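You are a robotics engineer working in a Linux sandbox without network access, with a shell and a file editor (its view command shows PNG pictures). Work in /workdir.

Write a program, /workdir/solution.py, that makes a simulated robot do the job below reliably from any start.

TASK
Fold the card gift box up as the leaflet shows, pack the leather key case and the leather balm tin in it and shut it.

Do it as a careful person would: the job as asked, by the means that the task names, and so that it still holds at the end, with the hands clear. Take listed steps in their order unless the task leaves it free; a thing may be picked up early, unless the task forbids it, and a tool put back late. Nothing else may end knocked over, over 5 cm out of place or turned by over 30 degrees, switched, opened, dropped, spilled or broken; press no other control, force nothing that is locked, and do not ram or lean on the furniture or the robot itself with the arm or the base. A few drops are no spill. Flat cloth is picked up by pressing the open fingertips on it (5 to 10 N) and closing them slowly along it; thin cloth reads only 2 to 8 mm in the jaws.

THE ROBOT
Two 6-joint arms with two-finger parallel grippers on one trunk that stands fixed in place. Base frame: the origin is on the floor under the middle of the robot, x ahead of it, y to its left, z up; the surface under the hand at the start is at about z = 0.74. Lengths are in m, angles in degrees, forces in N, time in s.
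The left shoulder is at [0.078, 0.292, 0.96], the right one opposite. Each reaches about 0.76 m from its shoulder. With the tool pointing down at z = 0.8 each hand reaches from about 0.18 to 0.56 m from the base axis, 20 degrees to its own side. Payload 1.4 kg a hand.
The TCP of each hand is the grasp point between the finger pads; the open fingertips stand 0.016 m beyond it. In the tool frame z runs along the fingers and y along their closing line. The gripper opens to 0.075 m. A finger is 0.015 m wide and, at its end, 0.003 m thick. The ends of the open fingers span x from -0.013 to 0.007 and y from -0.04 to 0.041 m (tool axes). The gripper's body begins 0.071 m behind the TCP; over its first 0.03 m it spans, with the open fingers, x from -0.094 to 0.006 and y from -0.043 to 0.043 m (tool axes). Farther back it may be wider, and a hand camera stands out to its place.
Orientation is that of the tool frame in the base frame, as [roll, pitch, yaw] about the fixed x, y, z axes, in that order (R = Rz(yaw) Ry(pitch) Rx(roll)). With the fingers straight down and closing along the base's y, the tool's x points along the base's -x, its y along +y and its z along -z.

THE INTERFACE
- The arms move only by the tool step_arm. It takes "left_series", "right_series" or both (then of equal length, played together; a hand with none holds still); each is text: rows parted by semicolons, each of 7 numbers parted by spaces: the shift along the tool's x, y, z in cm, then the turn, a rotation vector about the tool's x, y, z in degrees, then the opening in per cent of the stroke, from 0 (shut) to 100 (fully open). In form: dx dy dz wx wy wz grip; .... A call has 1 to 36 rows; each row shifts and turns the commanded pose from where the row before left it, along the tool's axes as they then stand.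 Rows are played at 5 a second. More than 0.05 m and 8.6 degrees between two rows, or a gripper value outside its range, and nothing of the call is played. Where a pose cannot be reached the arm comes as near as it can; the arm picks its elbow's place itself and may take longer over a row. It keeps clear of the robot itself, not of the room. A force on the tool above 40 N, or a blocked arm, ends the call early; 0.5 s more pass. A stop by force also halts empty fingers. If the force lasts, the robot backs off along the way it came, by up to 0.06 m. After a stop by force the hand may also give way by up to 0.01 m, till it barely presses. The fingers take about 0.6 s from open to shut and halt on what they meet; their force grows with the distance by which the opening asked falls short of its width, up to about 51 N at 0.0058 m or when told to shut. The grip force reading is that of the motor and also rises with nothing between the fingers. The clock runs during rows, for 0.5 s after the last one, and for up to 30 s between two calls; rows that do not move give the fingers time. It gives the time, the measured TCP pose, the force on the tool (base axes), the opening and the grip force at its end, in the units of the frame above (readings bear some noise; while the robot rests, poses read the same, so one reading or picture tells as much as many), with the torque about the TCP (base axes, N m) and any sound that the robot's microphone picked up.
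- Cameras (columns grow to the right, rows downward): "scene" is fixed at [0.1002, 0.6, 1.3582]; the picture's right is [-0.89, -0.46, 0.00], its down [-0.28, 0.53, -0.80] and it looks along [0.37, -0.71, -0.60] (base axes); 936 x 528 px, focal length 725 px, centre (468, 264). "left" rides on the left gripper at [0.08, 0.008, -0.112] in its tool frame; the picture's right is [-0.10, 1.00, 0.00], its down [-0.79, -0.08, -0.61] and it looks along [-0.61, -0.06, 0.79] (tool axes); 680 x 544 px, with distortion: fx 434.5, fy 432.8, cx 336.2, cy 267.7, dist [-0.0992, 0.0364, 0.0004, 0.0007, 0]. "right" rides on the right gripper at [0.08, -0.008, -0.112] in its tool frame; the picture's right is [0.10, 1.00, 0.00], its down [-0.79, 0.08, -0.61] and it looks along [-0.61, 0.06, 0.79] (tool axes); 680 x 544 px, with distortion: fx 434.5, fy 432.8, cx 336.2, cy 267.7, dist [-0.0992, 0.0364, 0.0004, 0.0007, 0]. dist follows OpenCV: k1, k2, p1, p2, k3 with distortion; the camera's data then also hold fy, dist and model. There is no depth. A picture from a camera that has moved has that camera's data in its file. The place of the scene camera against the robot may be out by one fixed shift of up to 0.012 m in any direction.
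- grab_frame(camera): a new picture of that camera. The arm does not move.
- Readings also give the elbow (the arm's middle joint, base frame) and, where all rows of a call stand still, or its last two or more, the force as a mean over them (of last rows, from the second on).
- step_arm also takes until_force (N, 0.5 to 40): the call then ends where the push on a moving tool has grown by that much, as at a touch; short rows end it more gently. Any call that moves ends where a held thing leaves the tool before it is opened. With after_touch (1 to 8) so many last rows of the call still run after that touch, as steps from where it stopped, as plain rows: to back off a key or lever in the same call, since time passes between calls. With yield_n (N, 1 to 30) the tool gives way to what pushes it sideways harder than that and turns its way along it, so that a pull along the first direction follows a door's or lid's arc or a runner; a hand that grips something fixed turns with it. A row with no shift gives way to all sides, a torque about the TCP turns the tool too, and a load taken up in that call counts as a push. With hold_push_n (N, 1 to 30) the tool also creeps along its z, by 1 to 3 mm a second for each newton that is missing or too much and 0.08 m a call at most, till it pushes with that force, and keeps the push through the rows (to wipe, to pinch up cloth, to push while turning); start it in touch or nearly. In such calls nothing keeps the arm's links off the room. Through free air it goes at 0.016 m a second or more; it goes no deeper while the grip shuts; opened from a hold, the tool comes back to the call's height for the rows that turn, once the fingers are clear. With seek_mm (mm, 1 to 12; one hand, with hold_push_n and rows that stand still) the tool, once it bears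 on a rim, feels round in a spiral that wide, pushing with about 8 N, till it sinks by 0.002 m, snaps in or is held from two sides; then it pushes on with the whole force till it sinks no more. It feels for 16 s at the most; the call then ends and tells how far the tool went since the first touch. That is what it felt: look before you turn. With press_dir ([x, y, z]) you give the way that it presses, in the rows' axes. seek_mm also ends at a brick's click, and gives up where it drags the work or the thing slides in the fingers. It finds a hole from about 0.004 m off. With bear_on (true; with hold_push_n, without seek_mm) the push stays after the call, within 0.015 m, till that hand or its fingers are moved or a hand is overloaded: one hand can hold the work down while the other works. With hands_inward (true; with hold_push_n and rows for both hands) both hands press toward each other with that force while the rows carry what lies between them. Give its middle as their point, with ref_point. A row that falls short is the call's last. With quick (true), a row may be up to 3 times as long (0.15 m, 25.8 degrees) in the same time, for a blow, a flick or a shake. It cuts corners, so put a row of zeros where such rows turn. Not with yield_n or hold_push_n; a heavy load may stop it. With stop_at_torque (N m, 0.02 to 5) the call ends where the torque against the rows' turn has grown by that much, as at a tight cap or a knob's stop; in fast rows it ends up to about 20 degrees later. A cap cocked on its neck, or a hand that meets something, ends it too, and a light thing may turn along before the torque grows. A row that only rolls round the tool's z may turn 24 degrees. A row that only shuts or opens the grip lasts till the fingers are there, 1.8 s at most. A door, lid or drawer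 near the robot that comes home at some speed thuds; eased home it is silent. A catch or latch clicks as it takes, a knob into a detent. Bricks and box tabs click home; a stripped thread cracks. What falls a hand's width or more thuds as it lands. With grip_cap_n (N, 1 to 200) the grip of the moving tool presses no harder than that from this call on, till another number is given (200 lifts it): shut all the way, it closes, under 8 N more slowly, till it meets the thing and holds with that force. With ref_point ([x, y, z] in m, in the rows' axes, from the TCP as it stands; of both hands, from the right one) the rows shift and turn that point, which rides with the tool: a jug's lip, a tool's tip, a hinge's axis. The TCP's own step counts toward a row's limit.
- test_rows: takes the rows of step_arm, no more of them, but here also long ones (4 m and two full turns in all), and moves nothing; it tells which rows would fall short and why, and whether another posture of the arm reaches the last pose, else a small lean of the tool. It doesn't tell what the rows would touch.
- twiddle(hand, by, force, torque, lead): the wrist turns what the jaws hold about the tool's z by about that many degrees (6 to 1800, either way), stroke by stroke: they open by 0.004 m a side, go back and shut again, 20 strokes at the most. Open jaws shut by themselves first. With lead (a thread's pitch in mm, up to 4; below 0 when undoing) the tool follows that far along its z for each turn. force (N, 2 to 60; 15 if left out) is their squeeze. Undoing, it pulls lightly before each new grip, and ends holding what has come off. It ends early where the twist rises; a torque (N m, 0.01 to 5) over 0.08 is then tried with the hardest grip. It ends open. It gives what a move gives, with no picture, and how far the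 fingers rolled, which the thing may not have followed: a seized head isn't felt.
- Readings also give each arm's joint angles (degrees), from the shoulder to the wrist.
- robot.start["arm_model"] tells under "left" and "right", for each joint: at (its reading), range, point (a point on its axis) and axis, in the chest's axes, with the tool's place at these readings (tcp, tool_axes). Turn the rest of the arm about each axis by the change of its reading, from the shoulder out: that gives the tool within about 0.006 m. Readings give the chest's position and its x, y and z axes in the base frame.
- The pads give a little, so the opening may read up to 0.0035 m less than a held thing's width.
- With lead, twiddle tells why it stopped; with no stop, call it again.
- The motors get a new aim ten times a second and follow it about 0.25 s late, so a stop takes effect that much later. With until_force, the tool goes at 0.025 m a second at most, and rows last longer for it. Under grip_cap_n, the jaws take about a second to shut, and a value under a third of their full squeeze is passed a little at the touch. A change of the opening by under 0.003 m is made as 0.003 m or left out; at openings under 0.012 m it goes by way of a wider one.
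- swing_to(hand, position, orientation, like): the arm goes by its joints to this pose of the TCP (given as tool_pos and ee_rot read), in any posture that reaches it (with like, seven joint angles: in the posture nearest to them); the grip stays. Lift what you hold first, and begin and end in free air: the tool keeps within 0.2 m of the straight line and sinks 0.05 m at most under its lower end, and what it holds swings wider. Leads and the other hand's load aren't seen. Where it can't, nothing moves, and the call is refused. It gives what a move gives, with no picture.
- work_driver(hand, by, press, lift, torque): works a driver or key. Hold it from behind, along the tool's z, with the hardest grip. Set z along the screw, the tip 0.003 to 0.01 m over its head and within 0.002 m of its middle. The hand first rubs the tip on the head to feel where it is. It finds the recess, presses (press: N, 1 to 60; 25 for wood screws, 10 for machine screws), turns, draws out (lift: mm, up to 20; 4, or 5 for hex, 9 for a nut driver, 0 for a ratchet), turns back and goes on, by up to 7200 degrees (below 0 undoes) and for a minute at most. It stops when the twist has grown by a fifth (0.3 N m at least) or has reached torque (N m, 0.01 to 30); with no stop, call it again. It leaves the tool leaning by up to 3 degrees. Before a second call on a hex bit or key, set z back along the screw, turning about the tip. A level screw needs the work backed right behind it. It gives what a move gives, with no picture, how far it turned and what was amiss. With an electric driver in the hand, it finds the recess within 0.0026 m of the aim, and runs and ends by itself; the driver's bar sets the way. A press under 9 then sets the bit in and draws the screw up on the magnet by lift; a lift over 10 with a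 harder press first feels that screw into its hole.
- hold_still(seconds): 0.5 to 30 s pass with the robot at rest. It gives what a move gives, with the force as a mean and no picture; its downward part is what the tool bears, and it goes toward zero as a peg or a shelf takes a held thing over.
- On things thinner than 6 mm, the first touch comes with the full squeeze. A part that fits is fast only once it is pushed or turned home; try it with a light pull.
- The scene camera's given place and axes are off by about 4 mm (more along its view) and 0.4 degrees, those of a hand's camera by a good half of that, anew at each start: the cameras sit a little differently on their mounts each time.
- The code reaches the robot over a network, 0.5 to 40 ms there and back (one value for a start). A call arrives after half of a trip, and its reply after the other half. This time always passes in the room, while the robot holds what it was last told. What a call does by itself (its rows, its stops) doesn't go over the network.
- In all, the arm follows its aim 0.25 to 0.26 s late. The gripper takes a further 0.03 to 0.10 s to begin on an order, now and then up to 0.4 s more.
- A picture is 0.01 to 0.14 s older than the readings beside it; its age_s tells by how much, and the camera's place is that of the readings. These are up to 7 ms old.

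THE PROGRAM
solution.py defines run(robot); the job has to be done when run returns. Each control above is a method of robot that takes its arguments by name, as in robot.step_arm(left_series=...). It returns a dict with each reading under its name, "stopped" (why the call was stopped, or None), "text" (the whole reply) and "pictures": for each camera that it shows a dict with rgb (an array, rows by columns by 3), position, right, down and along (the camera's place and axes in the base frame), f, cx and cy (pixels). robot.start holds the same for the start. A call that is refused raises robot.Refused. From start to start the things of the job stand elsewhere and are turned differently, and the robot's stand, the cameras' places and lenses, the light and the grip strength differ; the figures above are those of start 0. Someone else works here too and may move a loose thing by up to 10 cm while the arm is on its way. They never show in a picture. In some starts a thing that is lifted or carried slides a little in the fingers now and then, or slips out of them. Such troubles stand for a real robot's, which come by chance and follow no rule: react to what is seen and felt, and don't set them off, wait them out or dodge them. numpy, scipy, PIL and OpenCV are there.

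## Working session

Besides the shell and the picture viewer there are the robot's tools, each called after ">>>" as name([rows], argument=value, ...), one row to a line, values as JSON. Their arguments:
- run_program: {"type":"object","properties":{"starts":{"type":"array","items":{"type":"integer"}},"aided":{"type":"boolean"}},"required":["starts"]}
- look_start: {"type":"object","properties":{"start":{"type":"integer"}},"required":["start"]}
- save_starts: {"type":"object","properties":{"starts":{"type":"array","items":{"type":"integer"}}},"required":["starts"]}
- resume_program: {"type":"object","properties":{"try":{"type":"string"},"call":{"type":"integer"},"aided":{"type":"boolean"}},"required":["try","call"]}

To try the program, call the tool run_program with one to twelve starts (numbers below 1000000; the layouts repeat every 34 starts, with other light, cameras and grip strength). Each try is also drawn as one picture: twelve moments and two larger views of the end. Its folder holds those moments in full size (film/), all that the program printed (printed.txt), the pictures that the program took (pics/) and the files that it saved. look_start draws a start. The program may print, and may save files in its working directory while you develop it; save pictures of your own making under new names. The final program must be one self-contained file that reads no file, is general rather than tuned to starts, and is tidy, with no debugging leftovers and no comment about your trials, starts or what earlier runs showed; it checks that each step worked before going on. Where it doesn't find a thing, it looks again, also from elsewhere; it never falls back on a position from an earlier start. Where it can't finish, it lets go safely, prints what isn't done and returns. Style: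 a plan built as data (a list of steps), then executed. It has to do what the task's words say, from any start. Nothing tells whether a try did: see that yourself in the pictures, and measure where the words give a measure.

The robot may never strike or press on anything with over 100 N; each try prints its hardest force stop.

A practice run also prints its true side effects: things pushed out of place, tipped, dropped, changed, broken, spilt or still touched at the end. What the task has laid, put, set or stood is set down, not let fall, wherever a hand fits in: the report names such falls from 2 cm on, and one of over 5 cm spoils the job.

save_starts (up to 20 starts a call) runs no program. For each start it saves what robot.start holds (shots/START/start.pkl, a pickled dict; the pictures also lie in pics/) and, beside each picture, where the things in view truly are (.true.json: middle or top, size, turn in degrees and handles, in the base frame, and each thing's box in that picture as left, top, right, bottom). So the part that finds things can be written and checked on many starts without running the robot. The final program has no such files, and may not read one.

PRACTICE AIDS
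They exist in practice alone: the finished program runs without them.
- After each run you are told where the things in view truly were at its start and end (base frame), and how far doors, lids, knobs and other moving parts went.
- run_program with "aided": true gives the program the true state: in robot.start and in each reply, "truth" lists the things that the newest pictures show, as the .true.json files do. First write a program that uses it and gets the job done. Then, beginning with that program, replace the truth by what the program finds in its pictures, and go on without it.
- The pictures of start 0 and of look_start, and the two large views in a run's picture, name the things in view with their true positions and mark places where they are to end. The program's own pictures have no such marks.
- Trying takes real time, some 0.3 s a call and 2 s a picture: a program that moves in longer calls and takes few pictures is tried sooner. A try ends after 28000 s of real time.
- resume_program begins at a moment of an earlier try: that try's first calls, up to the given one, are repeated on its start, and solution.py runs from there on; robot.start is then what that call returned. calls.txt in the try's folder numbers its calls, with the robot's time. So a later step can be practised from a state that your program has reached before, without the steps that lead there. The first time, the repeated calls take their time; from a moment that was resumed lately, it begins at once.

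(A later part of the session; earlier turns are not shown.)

```bash
cd /workdir && cat src/d_see.py src/e_find.py
```

```text
# ---------------------------------------------------------------- seeing

FINGER = np.array([(x, y, z) for x0, x1, thick, z in ((-5, 5, 2.3, 0), (-9, 6, 2.6, -3), (-30, 6, 6.3, -27),
                                                      (-75, 6, 22, -70), (-94, 6, 22, -86))
                   for x in (x0, x1) for y in (0, thick)], float)
FINGER_EDGES = [((5.7, 2.3, -2.7), (6.2, 6.35, -27.2), 14), ((4.7, 0.6, -0.2), (4.7, 2.0, -0.2), 8),
                ((2.7, 0, -0.2), (-4.3, 0, -0.2), 6), ((-9.2, 0, -3.2), (-24.1, 0, -22.2), 14)]
FAR_SEARCH = (50, 40, 30, 20, 12, 8, 5, 3, 3)         # how far to look for an edge, round by round, in pixels
SLOTS = [[(x0, -64), (x0, -59.4), (x1, -59.4), (x1, -64)] for x0, x1 in ((29.5, 66), (-66, -29.5))]


def hand_parts(side, gap):
    """Convex parts that make up a hand: the fingers, the body, the wrist, the camera's arm and the camera."""
    finger, y = FINGER + (0, gap / 2, 0), 8 * SIGN[side]
    return [finger, finger * (1, -1, 1), block((-94, 6), (-43, 43), (-116, -86)),
            block((-75, -13), (-31, 31), (-215, -116)), block((0, 85), (y - 9, y + 9), (-143, -127)),
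            block((68, 100), (y - 15, y + 15), (-149, -115))]


def arm_parts(side, hand, gap):
    """Convex parts that make up an arm, in the base frame."""
    links = link_poses(side, solve_joints(side, hand)[0])
    return [carry(hand, part) for part in hand_parts(side, gap)] + [
        carry(links[1], block((-45, 45), (-45, 45), (-40, 300))), carry(links[2], block((-95, -5), (-40, 40), (0, 270))),
        carry(links[3], block((-45, 45), (-40, 40), (-30, 110)))]


def filled(part):
    """A convex part's corners and points between them."""
    first, second = np.triu_indices(len(part), 1)
    return np.vstack([part] + [part[first] + share * (part[second] - part[first]) for share in (.25, .5, .75)])


class View:
    """A picture, the pose of its camera, and a mask of what the robot hides in it.

    redness counts from the tint of the table's wood; pale is 1 where something of a less red hue shows, such as
    card in light or shade. The wood's hue is the one that is common and has much that is paler beside it.
    """

    def __init__(self, picture, camera):
        self.rgb = picture['rgb']
        self.focal = np.array([picture['f'], picture.get('fy', picture['f'])])
        self.centre = np.array([picture['cx'], picture['cy']]) - 0.5
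        self.distortion = np.array(picture.get('dist', np.zeros(5)), float)
        self.camera = camera
        self.hidden = np.zeros(self.rgb.shape[:2], np.uint8)
        red, self.light, blue = cv2.split(cv2.GaussianBlur(self.rgb.astype(np.float32), (0, 0), 0.8))
        tint = cv2.GaussianBlur(np.log((red + 3) / (self.light + 3)), (0, 0), 0.8)
        hue = tint - 0.6 * cv2.GaussianBlur(np.log((self.light + 3) / (blue + 3)), (0, 0), 0.8)
        counts, hues = np.histogram(hue[self.light > 22], 45, (-0.15, 0.3))
        paler = np.convolve(counts, [0] * 9 + [1] * 9)[:len(counts)]
        wood = hues[(np.convolve(counts, (1, 2, 3, 2, 1), 'same') * paler).argmax()] + 0.005
        self.redness = tint - np.median(tint[abs(hue - wood) < 0.02])
        self.pale = ramp(wood - hue, 0.05, 0.105)

    def project(self, points, camera=None):
        seen = carry(inv(self.camera if camera is None else camera), points)
        flat = seen[..., :2] / np.maximum(seen[..., 2:], 1.0)
        r2 = np.minimum((flat**2).sum(-1, keepdims=True), 2.0)
        k1, k2 = self.distortion[:2]
        return flat * (1 + k1 * r2 + k2 * r2**2) * self.focal + self.centre

    def rays(self, pixels):
        bent = flat = (np.asarray(pixels, float) - self.centre) / self.focal
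        k1, k2 = self.distortion[:2]
        for _ in range(6):
            r2 = np.minimum((flat**2).sum(-1, keepdims=True), 2.0)
            flat = bent / (1 + k1 * r2 + k2 * r2**2)
        return unit(np.concatenate([flat, np.ones_like(flat[..., :1])], -1) @ self.camera[:3, :3].T)

    def at(self, image, points):
        """What a layer of the picture holds where these points show; NaN where they don't."""
        pixels = self.project(points)
        shown = (sample(self.hidden, pixels, 1) == 0) & (carry(inv(self.camera), points)[..., 2] > 40)
        return np.where(shown, sample(image, pixels), np.nan)

    def hide(self, parts, margin):
        mask = np.zeros_like(self.hidden)
        for part in parts:
            points = filled(part)
            ahead = points[carry(inv(self.camera), points)[:, 2] > 15]
            if len(ahead) > 2:
                cv2.fillConvexPoly(mask, cv2.convexHull(self.project(ahead).clip(-5000, 5000).astype(np.int32)), 1)
        self.hidden |= cv2.dilate(mask, np.ones((2 * margin + 1,) * 2, np.uint8))


def sample(image, pixels, outside=None):
    pixels = pixels.astype(np.float32)
    if outside is None:
        return cv2.remap(image, pixels[..., 0], pixels[..., 1], cv2.INTER_LINEAR, borderMode=cv2.BORDER_REPLICATE)
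    return cv2.remap(image, pixels[..., 0], pixels[..., 1], cv2.INTER_NEAREST, borderValue=outside)


def nearest_edges(image, hidden, pixels, normals, reach, falling, least):
    """Looks along each normal for an edge; where falling is set, only for one from bright to dark."""
    steps = np.arange(-reach - 2, reach + 3)
    line = pixels[:, None] + steps[None, :, None] * normals[:, None]
    values, masked = sample(image, line), sample(hidden, line, 1)[:, 1:-1] > 0
    slope = values[:, :-2] - values[:, 2:]
    slope = np.where(falling[:, None], slope, np.abs(slope))
    peak = (slope[:, 1:-1] >= slope[:, :-2]) & (slope[:, 1:-1] > slope[:, 2:]) & ~masked[:, 1:-1]
    score = np.where(peak, np.minimum(slope[:, 1:-1], 2.5 * least[:, None]) * (1 - 0.5 * np.abs(steps[2:-2]) / reach), 0)
    row, best = np.arange(len(pixels)), score.argmax(1) + 1
    a, b, c = slope[row, best - 1], slope[row, best], slope[row, best + 1]
    offset = steps[1:-1][best] + 0.5 * (a - c) / np.minimum(a - 2 * b + c, -1e-6)
    return offset, (score.max(1) > 0) & (b > least) & ~masked[:, reach + 1]


def outline_points(outline, spacing=4.0):
    """Points along a polygon that runs counterclockwise, and their outward normals."""
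    corners, points, normals = np.array(outline, float), [], []
    for a, b in zip(corners, np.roll(corners, -1, 0)):
        length, along = norm(b - a), unit(b - a)
        if length >= 4:
            for run in np.linspace(1.5, length - 1.5, max(2, int(length / spacing))):
                points.append([*(a + along * run), 0])
                normals.append([along[1], -along[0], 0])
    return np.array(points), np.array(normals)


def rim_points():
    rims = [(name, panel.outline) for name, panel in PANELS.items()] + [('base', slot) for slot in SLOTS]
    found = [outline_points(outline) for _, outline in rims]
    owner = np.concatenate([[list(PANELS).index(name)] * len(points) for (name, _), (points, _) in zip(rims, found)])
    in_slot = np.arange(len(owner)) >= sum(len(points) for points, _ in found[:len(PANELS)])
    return np.vstack([points for points, _ in found]), np.vstack([normals for _, normals in found]), owner, in_slot


RIM, RIM_NORMAL, RIM_OWNER, IN_SLOT = rim_points()
HULLS = [outline_points(cv2.convexHull(np.float32(panel.outline))[:, 0], 1000) for panel in PANELS.values()]


def ranges_to_card(box, origin, rays):
    """How far each ray goes to each panel."""
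    ranges = []
    for T, (points, normals) in zip(box.panels().values(), HULLS):
        start, ways = carry(inv(T), origin), rays @ T[:3, :3]
        nearest = np.full(len(rays), np.inf)
        for face in (-CARD / 2, CARD / 2):
            far = (face - start[2]) / np.where(np.abs(ways[:, 2]) < 1e-6, 1e-6, ways[:, 2])
            inside = ((start + far[:, None] * ways) @ normals.T < (points * normals).sum(1)).all(1) & (far > 0)
            nearest = np.where(inside, np.minimum(nearest, far), nearest)
        ranges.append(nearest)
    return np.array(ranges)


Edges = namedtuple('Edges', 'owner local pixels normals bare')


def place_points(box, owner, local):
    T = np.array(list(box.panels().values()))[owner]
    return np.einsum('nij,nj->ni', T[:, :3, :3], local) + T[:, :3, 3]


def visible_edges(view, box, camera, clear=2.0):
    """The box's outlines as a camera would see them; bare marks those with no card behind them."""
    eye = camera[:3, 3]
    eyes = np.array([carry(inv(T), eye) for T in box.panels().values()])[RIM_OWNER] - RIM
    rim_shows = ((eyes * RIM_NORMAL).sum(1) > 0) & ~IN_SLOT
    level = np.sign(eyes[:, 2:]) * np.where(rim_shows, -1, 1)[:, None] * Z
    local = RIM + level * CARD / 2
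    along = np.cross(Z, RIM_NORMAL)
    across = unit(np.cross(eyes, along))
    across *= np.sign((across * (RIM_NORMAL + level * ~IN_SLOT[:, None])).sum(1, keepdims=True))
    points = place_points(box, RIM_OWNER, local)
    distance = norm(points - eye, axis=1)
    beside = place_points(box, RIM_OWNER, local + across * (clear * distance / view.focal[0])[:, None])
    ranges = ranges_to_card(box, eye, unit(beside - eye))
    ranges[RIM_OWNER, np.arange(len(RIM))] = np.inf
    behind = ranges.min(0) - distance
    pixels = view.project(points, camera)
    tangents = view.project(place_points(box, RIM_OWNER, local + along), camera) - pixels
    normals = unit(tangents[:, ::-1] * (1, -1))
    normals *= np.sign((normals * (view.project(beside, camera) - pixels)).sum(1, keepdims=True))
    shown = (behind > 14) & (sample(view.hidden, pixels[None], 1)[0] == 0) & (carry(inv(camera), points)[:, 2] > 40)
    return Edges(RIM_OWNER[shown], local[shown], pixels[shown], normals[shown], np.isinf(behind[shown]))


Fit = namedtuple('Fit', 'box camera share scatter')


def fit_box(view, box, place_spread, camera_spread, angle_spreads, reaches):
    """Moves the box, its creases and the camera, each within its spread, till the box's edges meet the picture's.

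    share tells how many of the edges that should show were met; scatter is the covariance of
    the box's place (3), the camera's (6) and the creases.
    """
    names = list(angle_spreads)
    spread = np.array([place_spread[0]] * 2 + [place_spread[1]] + [camera_spread[0]] * 3 + [camera_spread[1]] * 3
                      + list(angle_spreads.values()), float)

    def state(x):
        place = box.place @ shift(x[0], x[1]) @ turn(Z, x[2])
        return (box.at(place).bent({name: box.angles[name] + by for name, by in zip(names, x[9:])}),
                view.camera @ twist(x[3:9]))

    x, image = np.zeros(len(spread)), view.light / max(np.percentile(view.light, 85), 20)
    for reach in reaches:
        now, camera = state(x)
        edges = visible_edges(view, now, camera, 2.0 if reach < 6 else 8.0)
        if len(edges.owner) < 30:
            return Fit(box, view.camera, 0.0, np.diag(spread**2))
        offset, found = nearest_edges(image, view.hidden, edges.pixels, edges.normals, reach, edges.bare,
                                      np.where(edges.bare, 0.1, 0.04))
        slopes = []
        for step in np.eye(len(x)) * 0.01:
            moved, eye = state(x + step)
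            pixels = view.project(place_points(moved, edges.owner, edges.local), eye)
            slopes.append(((pixels - edges.pixels) * edges.normals).sum(1) / 0.01)
        slopes, change = np.array(slopes).T, np.zeros(len(x))
        trust = found * np.where(edges.bare, 1.0, 0.25) / (0.4 * reach)**2
        for tight in (0.6, 0.6, 0.3, 0.2, 0.2, 0.2):
            weight = trust / (1 + ((offset - slopes @ change) / (reach * tight))**2)
            normal = slopes.T @ (slopes * weight[:, None]) + np.diag(spread**-2)
            change = np.linalg.solve(normal, slopes.T @ (weight * offset) - x / spread**2)
        x = x + change
    met = found & (np.abs(offset - slopes @ change) < 1.5)
    return Fit(*state(x), met[edges.bare].sum() / max(edges.bare.sum(), 60), inv(normal))


def lens_offset(views, side, gap):
    """How far the camera sits off its given place, from where the fingers show in all its views."""
    points, along = [], []
    for mirror in ((1, 1, 1), (1, -1, 1)):
        for a, b, count in FINGER_EDGES:
            points += list((np.linspace(a, b, count) + (0, gap / 2, 0)) * mirror)
            along += [unit(np.subtract(b, a)) * mirror] * count
    points, along = np.array(points), np.array(along)
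    middles = np.outer(np.sign(points[:, 1]), (0, gap / 2 + 1, 0)) - 15 * Z
    view, red = views[0], np.percentile([view.rgb[..., 0] for view in views], 85, axis=0)
    image = -0.7 * np.log(cv2.GaussianBlur(red.astype(np.float32), (0, 0), 0.8) + 25)
    moved, everywhere = np.zeros(3), np.ones(len(points), bool)
    for reach in (28, 16, 8, 4, 3):
        camera = pose(moved) @ lens_mount(side)
        pixels = view.project(points, camera)
        normals = unit((view.project(points + 0.1 * along, camera) - pixels)[:, ::-1] * (1, -1))
        normals *= np.sign((normals * (pixels - view.project(middles, camera))).sum(1, keepdims=True))
        offset, found = nearest_edges(image, np.zeros_like(view.hidden), pixels, normals, reach, everywhere,
                                      0.12 * everywhere)
        if found.sum() < 20:
            return np.zeros(3)
        slopes = np.array([((view.project(points - 0.01 * step, camera) - pixels) * normals).sum(1) / 0.01
                           for step in np.eye(3)]).T
        change = np.zeros(3)
        for tight in (0.6, 0.6, 0.2, 0.2, 0.2, 0.2):
            weight = found / (1 + ((offset - slopes @ change) / (reach * tight))**2)
            change = np.linalg.solve(slopes.T @ (slopes * weight[:, None]) + np.eye(3) * (reach / 50)**2,
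                                     slopes.T @ (weight * offset))
        moved = moved + change
    return moved


# ---------------------------------------------------------------- finding things

Shape = namedtuple('Shape', 'length width height rounding')
THINGS = {'balm tin': Shape(52.0, 52.0, 21.0, 26.0), 'key case': Shape(100.0, 48.0, 20.0, 8.0)}
LEAFLET_WIDTH, LEAFLET_LEAN = 430.0, 30.0

# The table's near and left edges, and the middle of the leaflet's lower edge with x pointing away from the robot.
Table = namedtuple('Table', 'near left leaflet')


def plan_points(pitch, height=0.0):
    x, y = np.meshgrid(np.arange(60, 860, pitch), np.arange(-600, 660, pitch))
    return np.dstack([x, y, np.full_like(x, TABLE + height, float)])


def pale_plan(views, points):
    """The table seen from above: 1 where it is pale, -1 on wood, 0 where the views don't tell."""
    layers = np.array([view.at(view.pale, points) for view in views]) * 2 - 1
    return np.nansum(layers, 0) / np.maximum(np.isfinite(layers).sum(0), 1)


def best_match(layers, points, pattern, yaws, allowed=True):
    """Where, and turned how, the layers of a plan agree best with the weights that pattern(x, y) gives."""
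    pitch, (radius, weights) = points[0, 1, 0] - points[0, 0, 0], pattern
    x, y = np.meshgrid(*[np.arange(-(radius // pitch), radius // pitch + 1) * pitch] * 2)
    best = (-np.inf, None)
    for yaw in yaws:
        kernels = weights(x * cos(yaw) + y * sin(yaw), y * cos(yaw) - x * sin(yaw))
        score = sum(cv2.filter2D(np.nan_to_num(layer).astype(np.float32), -1, kernel.astype(np.float32),
                                 borderType=cv2.BORDER_CONSTANT) for layer, kernel in zip(layers, kernels))
        score = np.where(allowed, score, -np.inf)
        spot = np.unravel_index(score.argmax(), score.shape)
        if score[spot] > best[0]:
            best = (score[spot], on_table(*points[spot][:2], yaw))
    return best


def mean_over(region):
    return region / max(region.sum(), 1)


def beyond_blank(x, y):
    """How far points of the box's frame lie outside the flat blank; below 0 inside."""
    blank = np.zeros((800, 800), np.uint8)
    for outline in OUTLINES.values():
        cv2.fillPoly(blank, [np.int32(outline[:, :2] + 400)], 1)
    blank = cv2.morphologyEx(blank, cv2.MORPH_CLOSE, np.ones((7, 7), np.uint8))
    depth = cv2.distanceTransform(1 - blank, cv2.DIST_L2, 3) - cv2.distanceTransform(blank, cv2.DIST_L2, 3)
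    return sample(depth, np.dstack([x, y]) + 400)


def blank_weights(x, y):
    beyond = beyond_blank(x, y)
    return [mean_over(beyond < 0) + mean_over((beyond < 0) & (beyond > -30)) - 2 * mean_over((beyond > 0) & (beyond < 30))]


def leaflet_weights(x, y):
    face = (x > 0) & (x < 50) & (abs(y) < LEAFLET_WIDTH / 2)
    return [mean_over(face) - mean_over((x > -35) & (x < 12) & (abs(y) < LEAFLET_WIDTH / 2 + 45) & ~face)]


def case_weights(x, y):
    from_seam = np.maximum(abs(x) - 45, abs(y) - 18.5)
    return [0.35 * (mean_over(from_seam < -3) - mean_over(abs(from_seam - 28) < 4)),
            0.65 * (mean_over(abs(from_seam) < 1.6) - mean_over(abs(abs(from_seam) - 6) < 2))]


def tin_weights(x, y):
    radius = np.hypot(x, y)
    return [0.8 * (mean_over(radius < 21.5) - mean_over((radius > 23) & (radius < 33)))]


def find_blank(views):
    """The flat blank, roughly, from cameras that may look some degrees off. None if it doesn't show."""
    points = plan_points(6)
    plan = pale_plan(views, points)
    score, place = best_match([plan], points, (330, blank_weights), range(0, 360, 6))
    if score < 1.0:
        return None
    ends = [Box(place @ shift(z=CARD / 2) @ turn(Z, flip, np.array([0, 52, 0.0]))) for flip in (0, 180)]
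    return max(ends, key=lambda box: sum(fit_box(view, box, (0.01, 0.01), (15, 5), {}, FAR_SEARCH).share**2
                                         for view in views))


def find_table(views, blank):
    """The table's edges and the leaflet, with the flat blank left out. None if they don't show."""
    points = plan_points(4)
    plan = pale_plan(views, points) * (beyond_blank(*carry(inv(blank.place), points)[..., :2].transpose(2, 0, 1)) > 22)
    x, y = points[0, :, 0], points[:, 0, 1]
    near = x[np.cumsum(plan[abs(y) < 380].sum(0) * (x < 480)).argmax()]
    left = y[np.cumsum(-plan[:, (x > near + 30) & (x < near + 300)].sum(1) - 0.1).argmax()]
    allowed = (points[..., 0] > near + 250) & (abs(points[..., 1]) < 350)
    score, leaflet = best_match([plan], points, (270, leaflet_weights), range(-24, 25, 2), allowed)
    return Table(near, left, leaflet) if score > 0.9 else None


def find_thing(view, name, table, height=0.0):
    """The key case or the tin in a picture, and how well it matches, from 0 to 1."""
    points = plan_points(2, THINGS[name].height + height)
    allowed = (points[..., 0] > table.near) & (points[..., 1] < table.left) & (to_leaflet(table, points) > 15)
    if name == 'balm tin':
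        label = cv2.morphologyEx(ramp(-view.redness, 0.45, 0.65), cv2.MORPH_CLOSE, np.ones((17, 17), np.uint8))
        return best_match([view.at(label, points)], points, (40, tin_weights), [0], allowed)
    bright = cv2.morphologyEx(np.log(view.light + 3), cv2.MORPH_TOPHAT, np.ones((11, 11), np.uint8))
    layers = [view.at(layer, points) for layer in (ramp(view.redness, 0.04, 0.2), ramp(bright, 0.1, 0.5))]
    rough = yaw_of(best_match(layers, points, (92, case_weights), range(0, 180, 6), allowed)[1])
    return best_match(layers, points, (92, case_weights), rough + np.arange(-3, 4, 1.5), allowed)


def to_leaflet(table, points):
    """How far points lie from the leaflet; below 0 behind its face."""
    x, y, z = np.moveaxis(carry(inv(table.leaflet), points), -1, 0)
    ahead, beside = z * sin(LEAFLET_LEAN) - x * cos(LEAFLET_LEAN), abs(y) - LEAFLET_WIDTH / 2 - 25
    return np.where(beside > 0, np.hypot(np.maximum(ahead, 0), beside), ahead)


def to_thing(name, place, points):
    """How far points lie from the key case or the tin, seen from above."""
    length, width, _, rounding = THINGS[name]
    beyond = np.abs(carry(inv(place), points)[:, :2]) - np.array([length, width]) / 2 + rounding
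    return norm(np.maximum(beyond, 0), axis=1) - rounding


class Silhouette:
    """Rates a box by how well it covers what is pale on the table, and no wood, in a picture."""

    SCALE = 4

    def __init__(self, view, table, things):
        rows, columns = np.array(view.hidden.shape) // self.SCALE
        pixels = (np.dstack(np.meshgrid(np.arange(columns), np.arange(rows))) + 0.5) * self.SCALE - 0.5
        rays, eye = view.rays(pixels), view.camera[:3, 3]
        ground = eye + rays * ((TABLE - eye[2]) / np.minimum(rays[..., 2], -0.02))[..., None]
        on_wood = ((ground[..., 0] > table.near + 12) & (ground[..., 1] < table.left - 15) & (ground[..., 1] > -560)
                   & (carry(inv(table.leaflet), ground)[..., 0] < -15))
        shown = sample(view.hidden, pixels, 1) == 0
        for name, place in things.items():
            shown &= norm(np.cross(carry(place, 10 * Z) - eye, rays), axis=-1) > THINGS[name].length / 2 + 12
        pale = cv2.resize(view.pale, (columns, rows), interpolation=cv2.INTER_AREA)
        self.view, self.votes = view, np.float32((pale * on_wood - (1 - pale)) * shown)

    def cover(self, box):
        mask, outlines = np.zeros(self.votes.shape, np.uint8), box.outlines()
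        pixels = ((self.view.project(np.vstack(outlines)) + 0.5) / self.SCALE - 0.5).clip(-2000, 2000)
        for polygon in np.split(np.int32(pixels * 16), np.cumsum([len(outline) for outline in outlines])[:-1]):
            cv2.fillPoly(mask, [polygon], 1, shift=4)
        return mask

    def score(self, box):
        return float((self.votes * self.cover(box)).sum())

    def misfit(self, box):
        """The share of the box, and of what is pale, that lies well off the other."""
        cover = self.cover(box) > 0
        wrong = np.uint8(np.where(cover, self.votes < -0.5, self.votes > 0.5))
        return cv2.erode(wrong, np.ones((3, 3), np.uint8)).sum() / max((self.votes > 0.5).sum(), 1500)


def rim_votes(view, box):
    """For each point of the box's outlines that should show, how well it meets an edge in the picture."""
    edges = visible_edges(view, box, view.camera)
    if not len(edges.owner):
        return np.zeros(1)
    least = np.full(len(edges.owner), 0.12)
    offset, found = nearest_edges(np.log(view.light + 8), view.hidden, edges.pixels, edges.normals, 8, least < 0, least)
    return found * np.exp(-(offset / 5)**2) - 0.25


def search_box(view, silhouette, box, spread, names, rng):
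    """The box that covers the silhouette best; spread is that of its x, y and turn and of the named creases."""
    middle = carry(inv(box.place), box.corners().mean(0)) * (1, 1, 0)

    def state(x):
        x = x * spread
        return box.at(box.place @ shift(x[0], x[1]) @ turn(Z, x[2], middle)).bent(
            {name: min(max(box.angles[name] + by, 0), 102) for name, by in zip(names, x[3:])})

    def merit(x):
        return silhouette.score(state(x)) - 12 * np.log1p(x**2).sum()

    best, scatter = np.zeros(len(spread)), np.eye(len(spread)) * 3
    for _ in range(10):
        tries = np.vstack([best, rng.multivariate_normal(best, scatter, 70)])
        tries = tries[np.argsort([-merit(x) for x in tries])[:12]]
        scatter = 0.25 * scatter + 0.75 * (tries - best).T @ (tries - best) / len(tries)
        best = tries[:6].mean(0)
    for k in range(3, len(spread)):
        reach = min(3 * spread[k], 60) // 4
        tries = [best + np.eye(len(spread))[k] * by / spread[k] for by in np.arange(-reach, reach + 1) * 4]
        best = max(tries, key=lambda x: merit(x) + 3 * rim_votes(view, state(x)).sum())
    return state(best)


def track_box(view, silhouette, box, place_spread, angle_spreads):
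    """Searches about the box as it was known for the one that the picture shows, in more ways while few edges are met."""
    names, rng, fits = list(angle_spreads), np.random.default_rng(0), []
    for of_place, of_angles in ((1, 1), (0.25, 2), (1, 0.3), (1.5, 2), (0.6, 1.5)):
        spread = np.r_[np.array([place_spread[0], *place_spread]) * of_place, np.array([*angle_spreads.values()]) * of_angles]
        found = search_box(view, silhouette, box, spread, names, rng)
        fits.append(fit_box(view, found, (3, 1), (0.7, 0.2), dict.fromkeys(names, 3.0), (12, 8, 5, 3, 3)))
        fits += [fit_box(view, start, (8, 3), (0.7, 0.2), dict.fromkeys(names, 8.0), (20, 12, 8, 5, 3, 3))
                 for start in [box.at(found.place), found.at(box.place)] + [box] * (len(fits) == 1)]
        scores = np.array([(silhouette.score(fit.box), rim_votes(view, fit.box).sum()) for fit in fits])
        scores = scores / np.maximum(scores.max(0), (500, 60))
        best = fits[np.argmax([fit.share for fit in fits] + scores @ (5, 0.8))].box
        if rim_votes(view, best).mean() > 0.4 and silhouette.misfit(best) < 0.02:
            break
    return best
```

```bash
cd /workdir && cat dev/fake.py dev/dry.sh tmp/s7.py src/z_dev.py dev/brief.py
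```

```text
"""Dry run of solution.py with a kinematic stand-in for the robot: finds crashes and unreachable plans."""
import sys,os,pickle,numpy as np,time
N=int(sys.argv[1]);os.makedirs('/tmp/fake/%d'%N,exist_ok=True);os.chdir('/tmp/fake/%d'%N)
G={};exec(compile(open('/workdir/solution.py').read(),'solution.py','exec'),G);globals().update({k:v for k,v in G.items() if k[0]!='_'})
from scipy.spatial.transform import Rotation as Rot
D=pickle.load(open('/workdir/tmp/lay.pkl','rb'))[N]
class Fake:
    class Refused(Exception): pass
    def __init__(s,n):
        s.start=pickle.load(open(f'/workdir/shots/{n}/start.pkl','rb'));s.T={k:read_pose(s.start,k)@shift(z=-15) for k in('left','right')};s.g=dict(left=75,right=75);s.t=0;s.text=''
    def reply(s):
        r=dict(text=s.text,stopped=None,t=s.t);s.text=''
        for k,T in s.T.items(): r.update({k+'_tool_pos':T[:3,3]/1000,k+'_ee_rot':Rot.from_matrix(T[:3,:3]).as_euler('xyz',degrees=True),k+'_ft_force':[0,0,0],k+'_finger_gap':s.g[k]/1000,k+'_grip_force':0,k+'_joint angles':[0]*7})
        return r
    def step_arm(s,**k):
        J=G['JOB'];f=sys._getframe();names=[]
        while f: names.append(f.f_code.co_name);f=f.f_back
        for side in s.T:
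            if side+'_series' in k:
                rows=k[side+'_series'].split(';');assert len(rows)<=36
                s.g[side]=max(float(rows[-1].split()[6])*.75,50 if 'take' in names else 8.6 if 'draw_down' in names else 60 if 'prise' in names else 2.5);a=J.rig.arms[side];s.T[side]=link_poses(side,a.goal)[-1]@shift(z=-15)
        if 'lock_front' in names and len(rows)>18: s.text='click, click'
        s.t+=len(rows)*.2+.5;return s.reply()
    def hold_still(s,seconds): s.t+=seconds;return s.reply()
def _look(self,arm,boxes,*a): self.box=boxes[-1] if len(boxes)>1 and boxes[-1].resting==boxes[0].resting else self.box;return True
Dev.look=_look
def survey(self):
    self.view=lambda arm:None;self.overview();del self.view
    n,l,lx,ly,lyaw=D['table'];self.table=Table(n,max(l,430),on_table(lx,ly,lyaw));self.box=Box(box_at(*D['box']));self.things={k:on_table(*v) for k,v in D['things'].items()}
    if len(sys.argv)>3:
        for arm in(self.right,self.left):
            self.park(self.other(arm))
            for i,T in enumerate(self.survey_poses(arm)): self.rig.play((Way(arm).swing(T) if i else self.travel(arm,T,75)).wait(2))
PLAN[0]=PLAN[0]._replace(act=survey)
def find(self,name,height=0): self.hover(self.left,self.things[name][:3,3]);return self.things[name]
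Dev.find=find;G['ATTEMPTS']=1;G['_print']=lambda *a,**k: k and __builtins__.print(*a,**k)
def checked(self,*ways,**o):
    J=G['JOB'];n=max(len(w.aims) for w in ways);worst=(99,);near=(99,);jump=0
    for i in range(n):
        P={a.side:a.aim for a in self.arms.values()};P.update({w.arm.side:w.aims[min(i,len(w.aims)-1)] for w in ways if w.aims})
        for w in ways:
            worst=min(worst,(round(J.room(w.arm,P[w.arm.side].pose,P[w.arm.side].gap)),w.arm.side,i,n))
        if norm((P['left'].pose-P['right'].pose)[:3,3])<350: near=min(near,(round(between_arms(P['left'].pose,P['right'].pose)),i,n))
    if worst[0]<1 or near[0]<0:
        f=sys._getframe(1);log('   !!',self.robot.calls,'%s:%d<%s'%(f.f_code.co_name,f.f_lineno-f.f_code.co_firstlineno,f.f_back.f_code.co_name),worst if worst[0]<1 else '',near if near[0]<0 else '')
    return G['_play'](self,*ways,**o)
Rig.play=checked
G['run'](Fake(N))
L=open('log.txt').read().split('\n');step=''
if len(sys.argv)>2 and sys.argv[2]=='v': __builtins__.print('\n'.join(L))
else:
    out=[]
    for l in L:
        if l.startswith('STEP'): step=l[5:].split(' call')[0];t=l.split('t=')[1].split()[0]
        elif l and not l.startswith('   TEXT') and l!='DONE' and not('chose' in l and int(l.split()[-1])>=6): out.append('   [%s] %s'%(step,l.strip()))
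    __builtins__.print('\n'.join(['%d t=%s'%(N,t)]+out))
#!/bin/bash
cd /workdir; L=${@:-$(seq 0 33)}; echo $L | tr ' ' '\n' | xargs -P2 -I{} sh -c 'python3 dev/fake.py {} > /tmp/fake_{}.txt 2>&1'
for i in $L; do grep -v 'settle:' /tmp/fake_$i.txt | tail -n +2 | sed -E "s/!! [0-9]+ /!! /; s/, [0-9]+, [0-9]+\)/)/g; s/^ +//; s/$/ @$i/"; done | python3 -c "
import sys,collections,re
D=collections.OrderedDict()
for l in sys.stdin:
    t,n=l.strip().rsplit('@',1);m=re.search(r'\((-?\d+)(?=\)|, .(left|right))|room (-?\d+)',t);v=m and(m[1] or m[3])
    k=t if not m else t[:m.start()]+t[m.end():];D.setdefault(k,[]).append(n+(':'+v if v else ''))
for k,v in D.items(): print(k[:130],' '.join(v[:12]),'...%d'%len(v) if len(v)>12 else '')"
exec(open('dev/load.py').read())
def load(run,call):
    d=pickle.load(open('runs/%s/state_%d.pkl'%(run,call),'rb'));j=Job.__new__(Job);j.rig=Rig.__new__(Rig);j.rig.arms={}
    for s,a in d['arms'].items():
        arm=Arm.__new__(Arm);arm.__dict__.update(a,aim=Aim(*a['aim']));j.rig.arms[s]=arm
    j.left,j.right=j.rig.arms['left'],j.rig.arms['right']
    for k,v in d['job'].items():
        if isinstance(v,tuple) and len(v) and isinstance(v[0],str): v=Box(*v[1:]) if v[0]=='BOX' else Table(*v[1:]) if v[0]=='TABLE' else v
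        setattr(j,k,v)
    return j
if __name__=='__main__':
    j=load('053_start7',66);print(j.handiest_side(j.box,149)[1:],j.line,j.left.flaws,j.right.flaws)
    x,y=j.box.place[:2,3];line=max(j.line,j.table.near+92)
    for dx in(30,0,-30,-60):
        row=[]
        for to in range(-265,126,65):
            b=j.off_leaflet(j.box.at(pose([line+dx-x,to-y,0])@j.box.place));a,n,r=j.handiest_side(b,149);row.append('%.0f,%.0f %s%s %.0f'%(*b.place[:2,3],a.side[0],n[-1],r))
        print(' | '.join(row))


# ================================================================ development only
import pickle, sys, os, time, traceback
np.set_printoptions(precision=1, suppress=True, linewidth=200)
LOG=open('log.txt','w')
def log(*a): print(*a,file=LOG,flush=True)
_print=print
def print(*a,**k):
    _print(*a,**k)
    if not k: _print('PRINT',*a,file=LOG,flush=True)
TRUE={'front':'front wall','top':'wall top','inner':'inner wall','back':'back wall','lid':'lid','flap':'lid flap'}
for _k,_w in(('+','right'),('-','left')): TRUE.update({'side'+_k:_w+' side','front ear'+_k:_w+' front ear','back ear'+_k:_w+' back ear','wing'+_k:_w+' lid wing'})
SHORT={n:(''.join(w[0] for w in n.split())+n[-1] if ' ' in n else n[0]+n[-1] if n[-1] in '+-' else n[:2]) for n in TRUE}
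class Spy:
    def __init__(s,robot):
        s.robot=robot;s.calls=0;s.truth={};s.fresh={};s.start=robot.start;s.Refused=robot.Refused;s.t=0;s.take(robot.start);s.gauge=np.eye(4);s.shown={}
    def take(s,r):
        if 'truth' in r:
            s.fresh={t['name'].replace('card gift box ',''):t for t in r['truth']};s.truth.update(s.fresh)
        s.t=r.get('t',s.t)
    def __getattr__(s,n):
        def f(**k):
            r=getattr(s.robot,n)(**k);s.calls+=1;s.take(r)
            if n=='step_arm' and r['stopped']: log('   STOP',s.calls,r['stopped'][:150])
            if n!='grab_frame':
                for line in r['text'].split('\n'):
                    if any(w in line.lower() for w in('click','thud','sound','short','crack','heard','reach')): log('   TEXT',s.calls,line[:200])
            return r
        return f
def true_box(spy):
    T=spy.truth;b=T['card gift box'];A={n:T[t]['now'] for n,t in TRUE.items() if t in T}
    if b['tilt']>25 and A.get('back',0)>20 and 'lid' in T and T['lid']['pivot'][2]<.748:
        N=[n for n in('back','lid','flap','wing+','wing-') if TRUE[n] in spy.fresh] or['back','lid']
        P=np.array([T[TRUE[n]]['pivot'][:2] for n in N])*1000;Q=np.array([{'lid':(0,117.6),'wing+':(82,179.3),'wing-':(-82,179.3)}.get(n,PANELS[n].hinge) for n in N],float)
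        ax=T[TRUE[N[0]]]['axis'];y0=bearing(*ax[:2])+{'wing+':90,'wing-':-90}.get(N[0],0);p,q=P-P.mean(0),Q-Q.mean(0)
        yaw=bearing((p*q).sum()+3000*cos(y0),(q[:,0]*p[:,1]-q[:,1]*p[:,0]).sum()+3000*sin(y0))
        return Box(spy.gauge@box_at(*(P.mean(0)-turn(Z,yaw)[:2,:2]@Q.mean(0)),yaw),A,'back')
    P=[np.array(b['centre'][:2])*1000];Q=[(0,0)]
    for n in('side+','side-','front','back'):
        t=spy.fresh.get(TRUE[n])
        if t and 'card gift box' in spy.fresh: P.append(np.array(t['pivot'][:2])*1000);Q.append(PANELS[n].hinge)
    P,Q=np.array(P),np.array(Q,float);p,q=P-P.mean(0),Q-Q.mean(0)
    yaw=bearing((p*q).sum()+3000*cos(b['yaw']),(q[:,0]*p[:,1]-q[:,1]*p[:,0]).sum()+3000*sin(b['yaw']))
    c=P.mean(0)-turn(Z,yaw)[:2,:2]@Q.mean(0)
    return Box(spy.gauge@box_at(*c,yaw),A)
def true_thing(spy,n):
    t=spy.truth.get('leather '+n);return t and spy.gauge@pose(np.array(t['centre'])*1000)@turn(Z,t['yaw'])
def aided(spy): return 'card gift box' in spy.truth
def where(box): return '%.0f %.0f %.0f%s'%(*box.place[:2,3],yaw_of(box.place)%360,'B'*(box.resting=='back'))
def angs(box,names): return ' '.join('%s=%.0f'%(SHORT[n],box.angles[n]) for n in names)
def v3(v): return '[%s]'%' '.join('%.0f'%x for x in np.round(v)+0)
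def caller():
    f=sys._getframe(2);return '%s:%d'%(f.f_code.co_name,f.f_lineno-f.f_code.co_firstlineno)
def note(tag,*arms):
    spy=JOB.rig.robot
    if not aided(spy) and JOB.box is None: return
    t=true_box(spy) if aided(spy) else JOB.box;B=inv(t.place);b=spy.truth.get('card gift box',{})
    ch=[n for n,a in t.angles.items() if abs(a-spy.shown.get(n,0))>1.5];spy.shown.update({n:t.angles[n] for n in ch})
    log(' ',spy.calls,tag,*['%s%s a%s F%s g%.1f/%.0f'%(a.side[0].upper(),v3(carry(B,a.pose[:3,3])),v3(B[:3,:3]@(a.aim.pose-a.pose)[:3,3]),v3(B[:3,:3]@a.force),a.gap,a.squeeze) for a in arms],'|',where(t),angs(t,ch),'tilt%s'%b['tilt'] if b.get('tilt') else '')
_play=Rig.play
def _logged(self,*ways,**o):
    c=caller()
    try: return _play(self,*ways,**o)
    finally:
        if c.split(':')[0] not in('park','hover','settle','overview','survey'): note(c,*[w.arm for w in ways])
Rig.play=_logged
_find_thing=find_thing
def find_thing(view,name,table,height=0.0):
    s,P=_find_thing(view,name,table,height);spy=JOB.rig.robot;T=true_thing(spy,name)
    if caller().startswith('find'): log(' ',spy.calls,'find',name,'%.2f'%s,v3(P[:2,3]),'%.0f'%yaw_of(P),*([] if T is None else['err',v3((P-T)[:2,3]),'%.0f'%(wrap(2*(yaw_of(P)-yaw_of(T)))/2*(name[0]=='k')),'z%.0f'%T[2,3]]))
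    return s,P
_track=track_box
def track_box(view,sil,box,spread,creases):
    fit=_track(view,sil,box,spread,creases);spy=JOB.rig.robot;b=fit;extra=[]
    if aided(spy):
        t=true_box(spy);m=(0,190*(t.resting=='back'),0);extra=['| err',v3(carry(inv(t.place)@b.place,m)[:2]-m[:2]),'%.1f'%wrap(yaw_of(b.place)-yaw_of(t.place)),angs(t,creases),'m%.3f'%sil.misfit(t),'B'*(t.resting=='back')]
    log(' ',spy.calls,'look',view.stance.arm.side[0].upper(),'m%.3f s%.0f'%(sil.misfit(b),sil.score(b)),where(b),angs(b,creases),*extra)
    return fit
class Dev(Job):
    def view(self,arm):
        v=Job.view(self,arm);spy=self.rig.robot
        os.makedirs('views',exist_ok=True);t=true_box(spy) if aided(spy) else None
        pickle.dump(dict(view={k:x for k,x in v.__dict__.items() if k not in('light','stance','pale','redness')},true=t and(t.place,t.angles,t.resting),prior=(self.box.place,dict(self.box.angles),self.box.resting) if self.box else None,table=self.table and tuple(self.table),things=dict(self.things)),open('views/%03d.pkl'%spy.calls,'wb'))
        return v
    def calibrate(self,sights,overview):
        miss=Job.calibrate(self,sights,overview);spy=self.rig.robot;extra=[]
        if aided(spy):
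            spy.gauge=np.eye(4);spy.gauge=self.box.place@inv(true_box(spy).place);extra=['gauge',v3((self.box.place-inv(spy.gauge)@self.box.place)[:2,3]),'%.1f'%yaw_of(spy.gauge)]
        log(' ',spy.calls,'calibrated',len(sights),'miss %.2f'%miss,where(self.box),'table',v3([*self.table[:2],*self.table.leaflet[:2,3],yaw_of(self.table.leaflet)]),'line %.0f'%self.line,*extra,'lens',self.left.lens,self.right.lens)
        return miss
    def choose(self,arm,options,poses_for,beside=(),enough=12.0):
        o,r=self.roomiest(arm,options,poses_for,beside,enough);c=caller()
        if not c.startswith('hover') or r<12: log('   chose',c,arm.side[0].upper(),re.sub(r'np.\w+\(|(\.\d+\)?)','',str(o)),'room %.0f'%r)
        if r<0: raise Failure('the %s hand cannot reach there'%arm.side)
        return o
    def carry_out(self,step):
        save(step.what);return Job.carry_out(self,step)
def plain(o):
    if isinstance(o,Box): return('BOX',o.place,o.angles,o.resting)
    if isinstance(o,Table): return('TABLE',*o)
    return o
def save(tag):
    spy=JOB.rig.robot
    d=dict(arms={s:dict(a.__dict__,aim=tuple(a.aim)) for s,a in JOB.rig.arms.items()},job={k:plain(v) for k,v in JOB.__dict__.items() if k not in('rig','left','right')},calls=spy.calls,truth=spy.truth,gauge=spy.gauge,what=tag)
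    pickle.dump(d,open('state_%d.pkl'%spy.calls,'wb'));log('STEP',tag,'call',spy.calls,'t=%.0f'%spy.t,time.strftime('%H:%M:%S'))
def begin(robot,run_dir=None,call=None):
    global JOB
    spy=Spy(robot);JOB=Dev(spy);JOB.first=0
    if run_dir:
        d=pickle.load(open('/workdir/runs/%s/state_%d.pkl'%(run_dir,call),'rb'))
        for s,a in d['arms'].items(): JOB.rig.arms[s].__dict__.update(a,aim=Aim(*a['aim']))
        for k,v in d['job'].items():
            if k in('left','right'): continue
            if isinstance(v,tuple) and len(v) and isinstance(v[0],str): v=Box(*v[1:]) if v[0]=='BOX' else Table(*v[1:]) if v[0]=='TABLE' else v
            setattr(JOB,k,v)
        spy.calls=d['calls'];spy.truth=d['truth']|spy.truth;spy.gauge=d.get('gauge',np.eye(4))
        JOB.first=next((i for i,s in enumerate(PLAN) if s.what==d.get('what')),0)
    return JOB
def go(j,last=99):
    for step in PLAN[j.first:last]:
        if not j.carry_out(step): log('GAVE UP',step.what);return
    save('end' if last>=len(PLAN) else PLAN[last].what)
    if last>=len(PLAN): j.withdraw();log('DONE',*([angs(true_box(j.rig.robot),TRUE)] if aided(j.rig.robot) else[]))
def run(robot):
    try: experiment(robot)
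    except Exception: log(traceback.format_exc())
"""Short form of a run's logs: brief.py RUN [from-step-text [to-step-text]]; with a range, all lines of it."""
import sys,glob,re
for d in sorted(glob.glob('/workdir/runs/%s%s'%(sys.argv[1],'' if 'start' in sys.argv[1] else '*'))):
    L=open(d+'/log.txt').read().split('\n');print('==',d.split('/')[-1])
    if len(sys.argv)>2:
        on=False
        for l in L:
            if l.startswith('STEP'):
                if sys.argv[2] in l: on=True
                elif on and (len(sys.argv)<4 or sys.argv[3] in l): break
            if on and 'TEXT' not in l[:9] or on and 'heard' in l: print(re.sub(r' +',' ',l.replace('; the commanded pose is now the measured one',''))[:160])
        continue
    out='';A={}
    for l in L:
        if l.startswith('STEP'): out+=' '.join('%s=%s'%kv for kv in A.items())+'\n'+l[5:].replace(' call ',' @').rsplit(' ',1)[0]+': ';A={}
        elif ' look ' in l:
            m=re.search(r'm(\S+) s\d+ \S+ \S+ \S+ (.*)\| err (\[.*\]) (\S+) (.*)m(\S+)',l)
            if m:
                e=[abs(int(x)) for x in m[3][1:-1].split()];da=[abs(int(a.split('=')[1])-int(b.split('=')[1])) for a,b in zip(m[2].split(),m[5].split())]
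                if max(e)>4 or abs(float(m[4]))>1.5 or max(da+[0])>7 or float(m[1])>.01: out+='<look%s m%s %s err%s %s true %s> '%(l.split()[0],m[1],m[2].strip(),m[3],m[4],m[5].strip())
            elif 'err' not in l:
                m=re.search(r'm(\S+) s\d+',l)
                if float(m[1])>.01: out+='<look%s m%s> '%(l.split()[0],m[1])
        elif 'calibrated' in l: out+='<%s> '%' '.join(l.split()[2:5])
        elif ' find ' in l: out+='<%s> '%' '.join(l.split()[4:5]+l.split('err')[1].split() if 'err' in l else l.split()[4:7])
        elif l.startswith(('PRINT','GAVE','DONE','Trace','  File')) or 'Error' in l: out+='\n    '+l[:190]+' '
        elif 'STOP' in l[:9] and 'held' in l: out+='(left) '
        elif 'heard' in l: out+='(%s) '%l.split('heard:')[1].strip()
        elif '|' in l: A.update(re.findall(r'([a-z]{1,2}[+-]?)=(-?\d+)',l.split('|')[-1]))
    print((out+' '.join('%s=%s'%kv for kv in A.items())).strip())
```

```bash
cd /workdir && python3 dev/brief.py 053_start32 "roll the front" "raise the back" | cut -c1-230; python3 dev/brief.py 053_start4 "roll the front" "raise the back" | cut -c1-230
```

```text
== 053_start32
STEP roll the front wall over the ears call 197 t=455 06:35:05
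 chose roll_front:8 L (180, 10, 0) room 84
 198 roll_front:10 L[2 -186 74] a[-3 1 1] F[-1 -1 4] g74.9/0 | 400 -30 180 
 chose pin:2 R ((0, 49), -97, 45) room 8
 199 pin:5 R[1 51 13] a[-2 -2 0] F[3 1 2] g0.0/43 | 400 -30 180 
 201 pin:7 R[4 52 -3] a[-5 -4 8] F[2 2 26] g0.0/43 | 400 -30 180 
 202 roll_over:7 L[0 -91 76] a[-1 0 -1] F[3 -3 1] g59.8/0 | 400 -30 180 fr=89 to=4 in=4 s-=85 fe-=90 
 203 roll_over:13 L[1 -53 40] a[-1 2 4] F[0 -2 4] g45.2/1 | 401 -30 180 to=87 in=13 s+=89 fe+=94 s-=89 fe-=93 
 204 roll_over:13 L[1 -53 33] a[-1 4 -2] F[2 -3 6] g42.4/1 | 401 -30 180 to=97 in=18 fe+=91 
 205 roll_over:13 L[0 -54 21] a[0 1 -7] F[3 -3 5] g32.2/2 | 401 -30 180 in=45 fe-=90 
 206 roll_over:19 L[-1 -61 17] a[1 -2 -9] F[-3 2 4] g13.8/12 | 401 -30 180 to=73 in=99 fe+=90 
 207 draw_down:4 L[-1 -63 17] a[1 0 -10] F[-1 0 3] g9.4/27 | 401 -30 180 to=70 in=109 
 208 draw_down:13 L[2 -68 10] a[-2 3 -1] F[0 1 27] g8.8/29 | 401 -30 180 to=76 in=104 
 TEXT 209 heard: click, click
 209 draw_down:14 L[0 -63 29] a[-1 0 -1] F[-1 1 -2] g13.8/0 | 401 -30 180 to=80 in=99 
 210 draw_down:4 L[1 -64 29] a[-1 1 -1] F[2 -2 0] g9.1/31 | 401 -30 180 
 211 draw_down:16 L[1 -64 103] a[-1 0 0] F[0 0 -3] g29.9/0 | 401 -30 180 
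 212 unpin:1 R[4 99 59] a[4 2 -1] F[-2 -1 -3] g0.0/43 | 401 -29 180 
 215 look L m0.000 s4064 401 -27 180 fr=87 | err [0 -2] -0.4 fr=90 m0.000 
 215 look L m0.000 s4083 400 -26 180 fr=89 | err [0 -3] -0.3 fr=90 m0.000 
STEP press its tabs home call 215 t=508 06:37:15
 chose lock_front:10 L (180, 0, 0) room 63
 216 lock_front:12 L[0 -66 67] a[0 1 1] F[-2 1 1] g0.0/46 | 401 -29 180 
 219 lock_front:14 L[-8 -100 96] a[1 1 -1] F[-4 4 -1] g0.0/46 | 402 -63 185 
== 053_start4
STEP roll the front wall over the ears call 191 t=455 06:36:12
 chose roll_front:8 L (180, 10, 0) room 87
 192 roll_front:10 L[2 -186 72] a[-2 1 3] F[2 0 1] g74.7/0 | 405 -32 180 
 chose pin:2 R ((0, 49), 261, 45) room 8
 193 pin:5 R[2 47 11] a[-1 0 2] F[4 3 2] g0.0/40 | 405 -32 180 
 195 pin:7 R[7 55 -3] a[-7 -7 8] F[2 0 28] g0.0/40 | 405 -32 180 
 196 roll_over:7 L[0 -90 77] a[0 -2 -2] F[-1 -3 -1] g60.5/0 | 405 -32 180 fr=90 to=5 in=4 fe-=90 
 197 roll_over:13 L[0 -54 37] a[0 2 6] F[2 -1 3] g45.0/0 | 405 -32 180 fr=85 to=92 in=12 s+=90 s-=89 
 198 roll_over:13 L[1 -51 27] a[-1 1 3] F[6 -4 3] g41.8/1 | 405 -32 180 fr=88 to=97 in=25 
 199 roll_over:13 L[0 -54 21] a[0 1 -7] F[-1 0 5] g32.5/2 | 405 -32 180 in=46 
 STOP 200 stopped in row 12 (left hand): the held thing left the tool
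 201 roll_over:19 L[0 -62 14] a[1 -2 -7] F[-2 2 2] g13.0/12 | 405 -32 180 to=72 in=102 
 202 draw_down:4 L[0 -64 14] a[1 -1 -6] F[-1 0 3] g9.0/23 | 405 -32 180 in=108 
 203 draw_down:13 L[3 -67 9] a[-3 2 -1] F[0 0 28] g9.0/26 | 405 -32 180 to=79 in=102 
 TEXT 204 heard: click, click
 204 draw_down:14 L[0 -62 28] a[1 -2 -1] F[-2 1 -2] g13.9/0 | 406 -32 180 to=81 in=98 
 205 draw_down:4 L[1 -64 29] a[1 -1 -2] F[-2 1 0] g9.0/26 | 406 -32 180 
 206 draw_down:16 L[0 -64 103] a[1 -1 -1] F[2 -2 -1] g30.1/0 | 406 -32 180 
 207 unpin:1 R[16 106 50] a[-8 -7 8] F[0 -1 -5] g0.0/40 | 405 -32 180 
 212 look L m0.000 s2715 405 -31 179 fr=79 | err [0 -2] -0.7 fr=90 m0.000 
 212 look L m0.000 s2728 405 -29 180 fr=89 | err [0 -3] -0.6 fr=90 m0.000 
STEP press its tabs home call 212 t=511 06:38:18
 chose lock_front:10 L (180, 0, 0) room 49
 213 lock_front:12 L[2 -66 65] a[-3 1 3] F[-1 1 1] g0.0/40 | 405 -32 180 
 215 lock_front:14 L[-2 -64 99] a[1 -1 -4] F[7 -6 -2] g0.0/40 | 405 -32 180 to=86 in=94 
```

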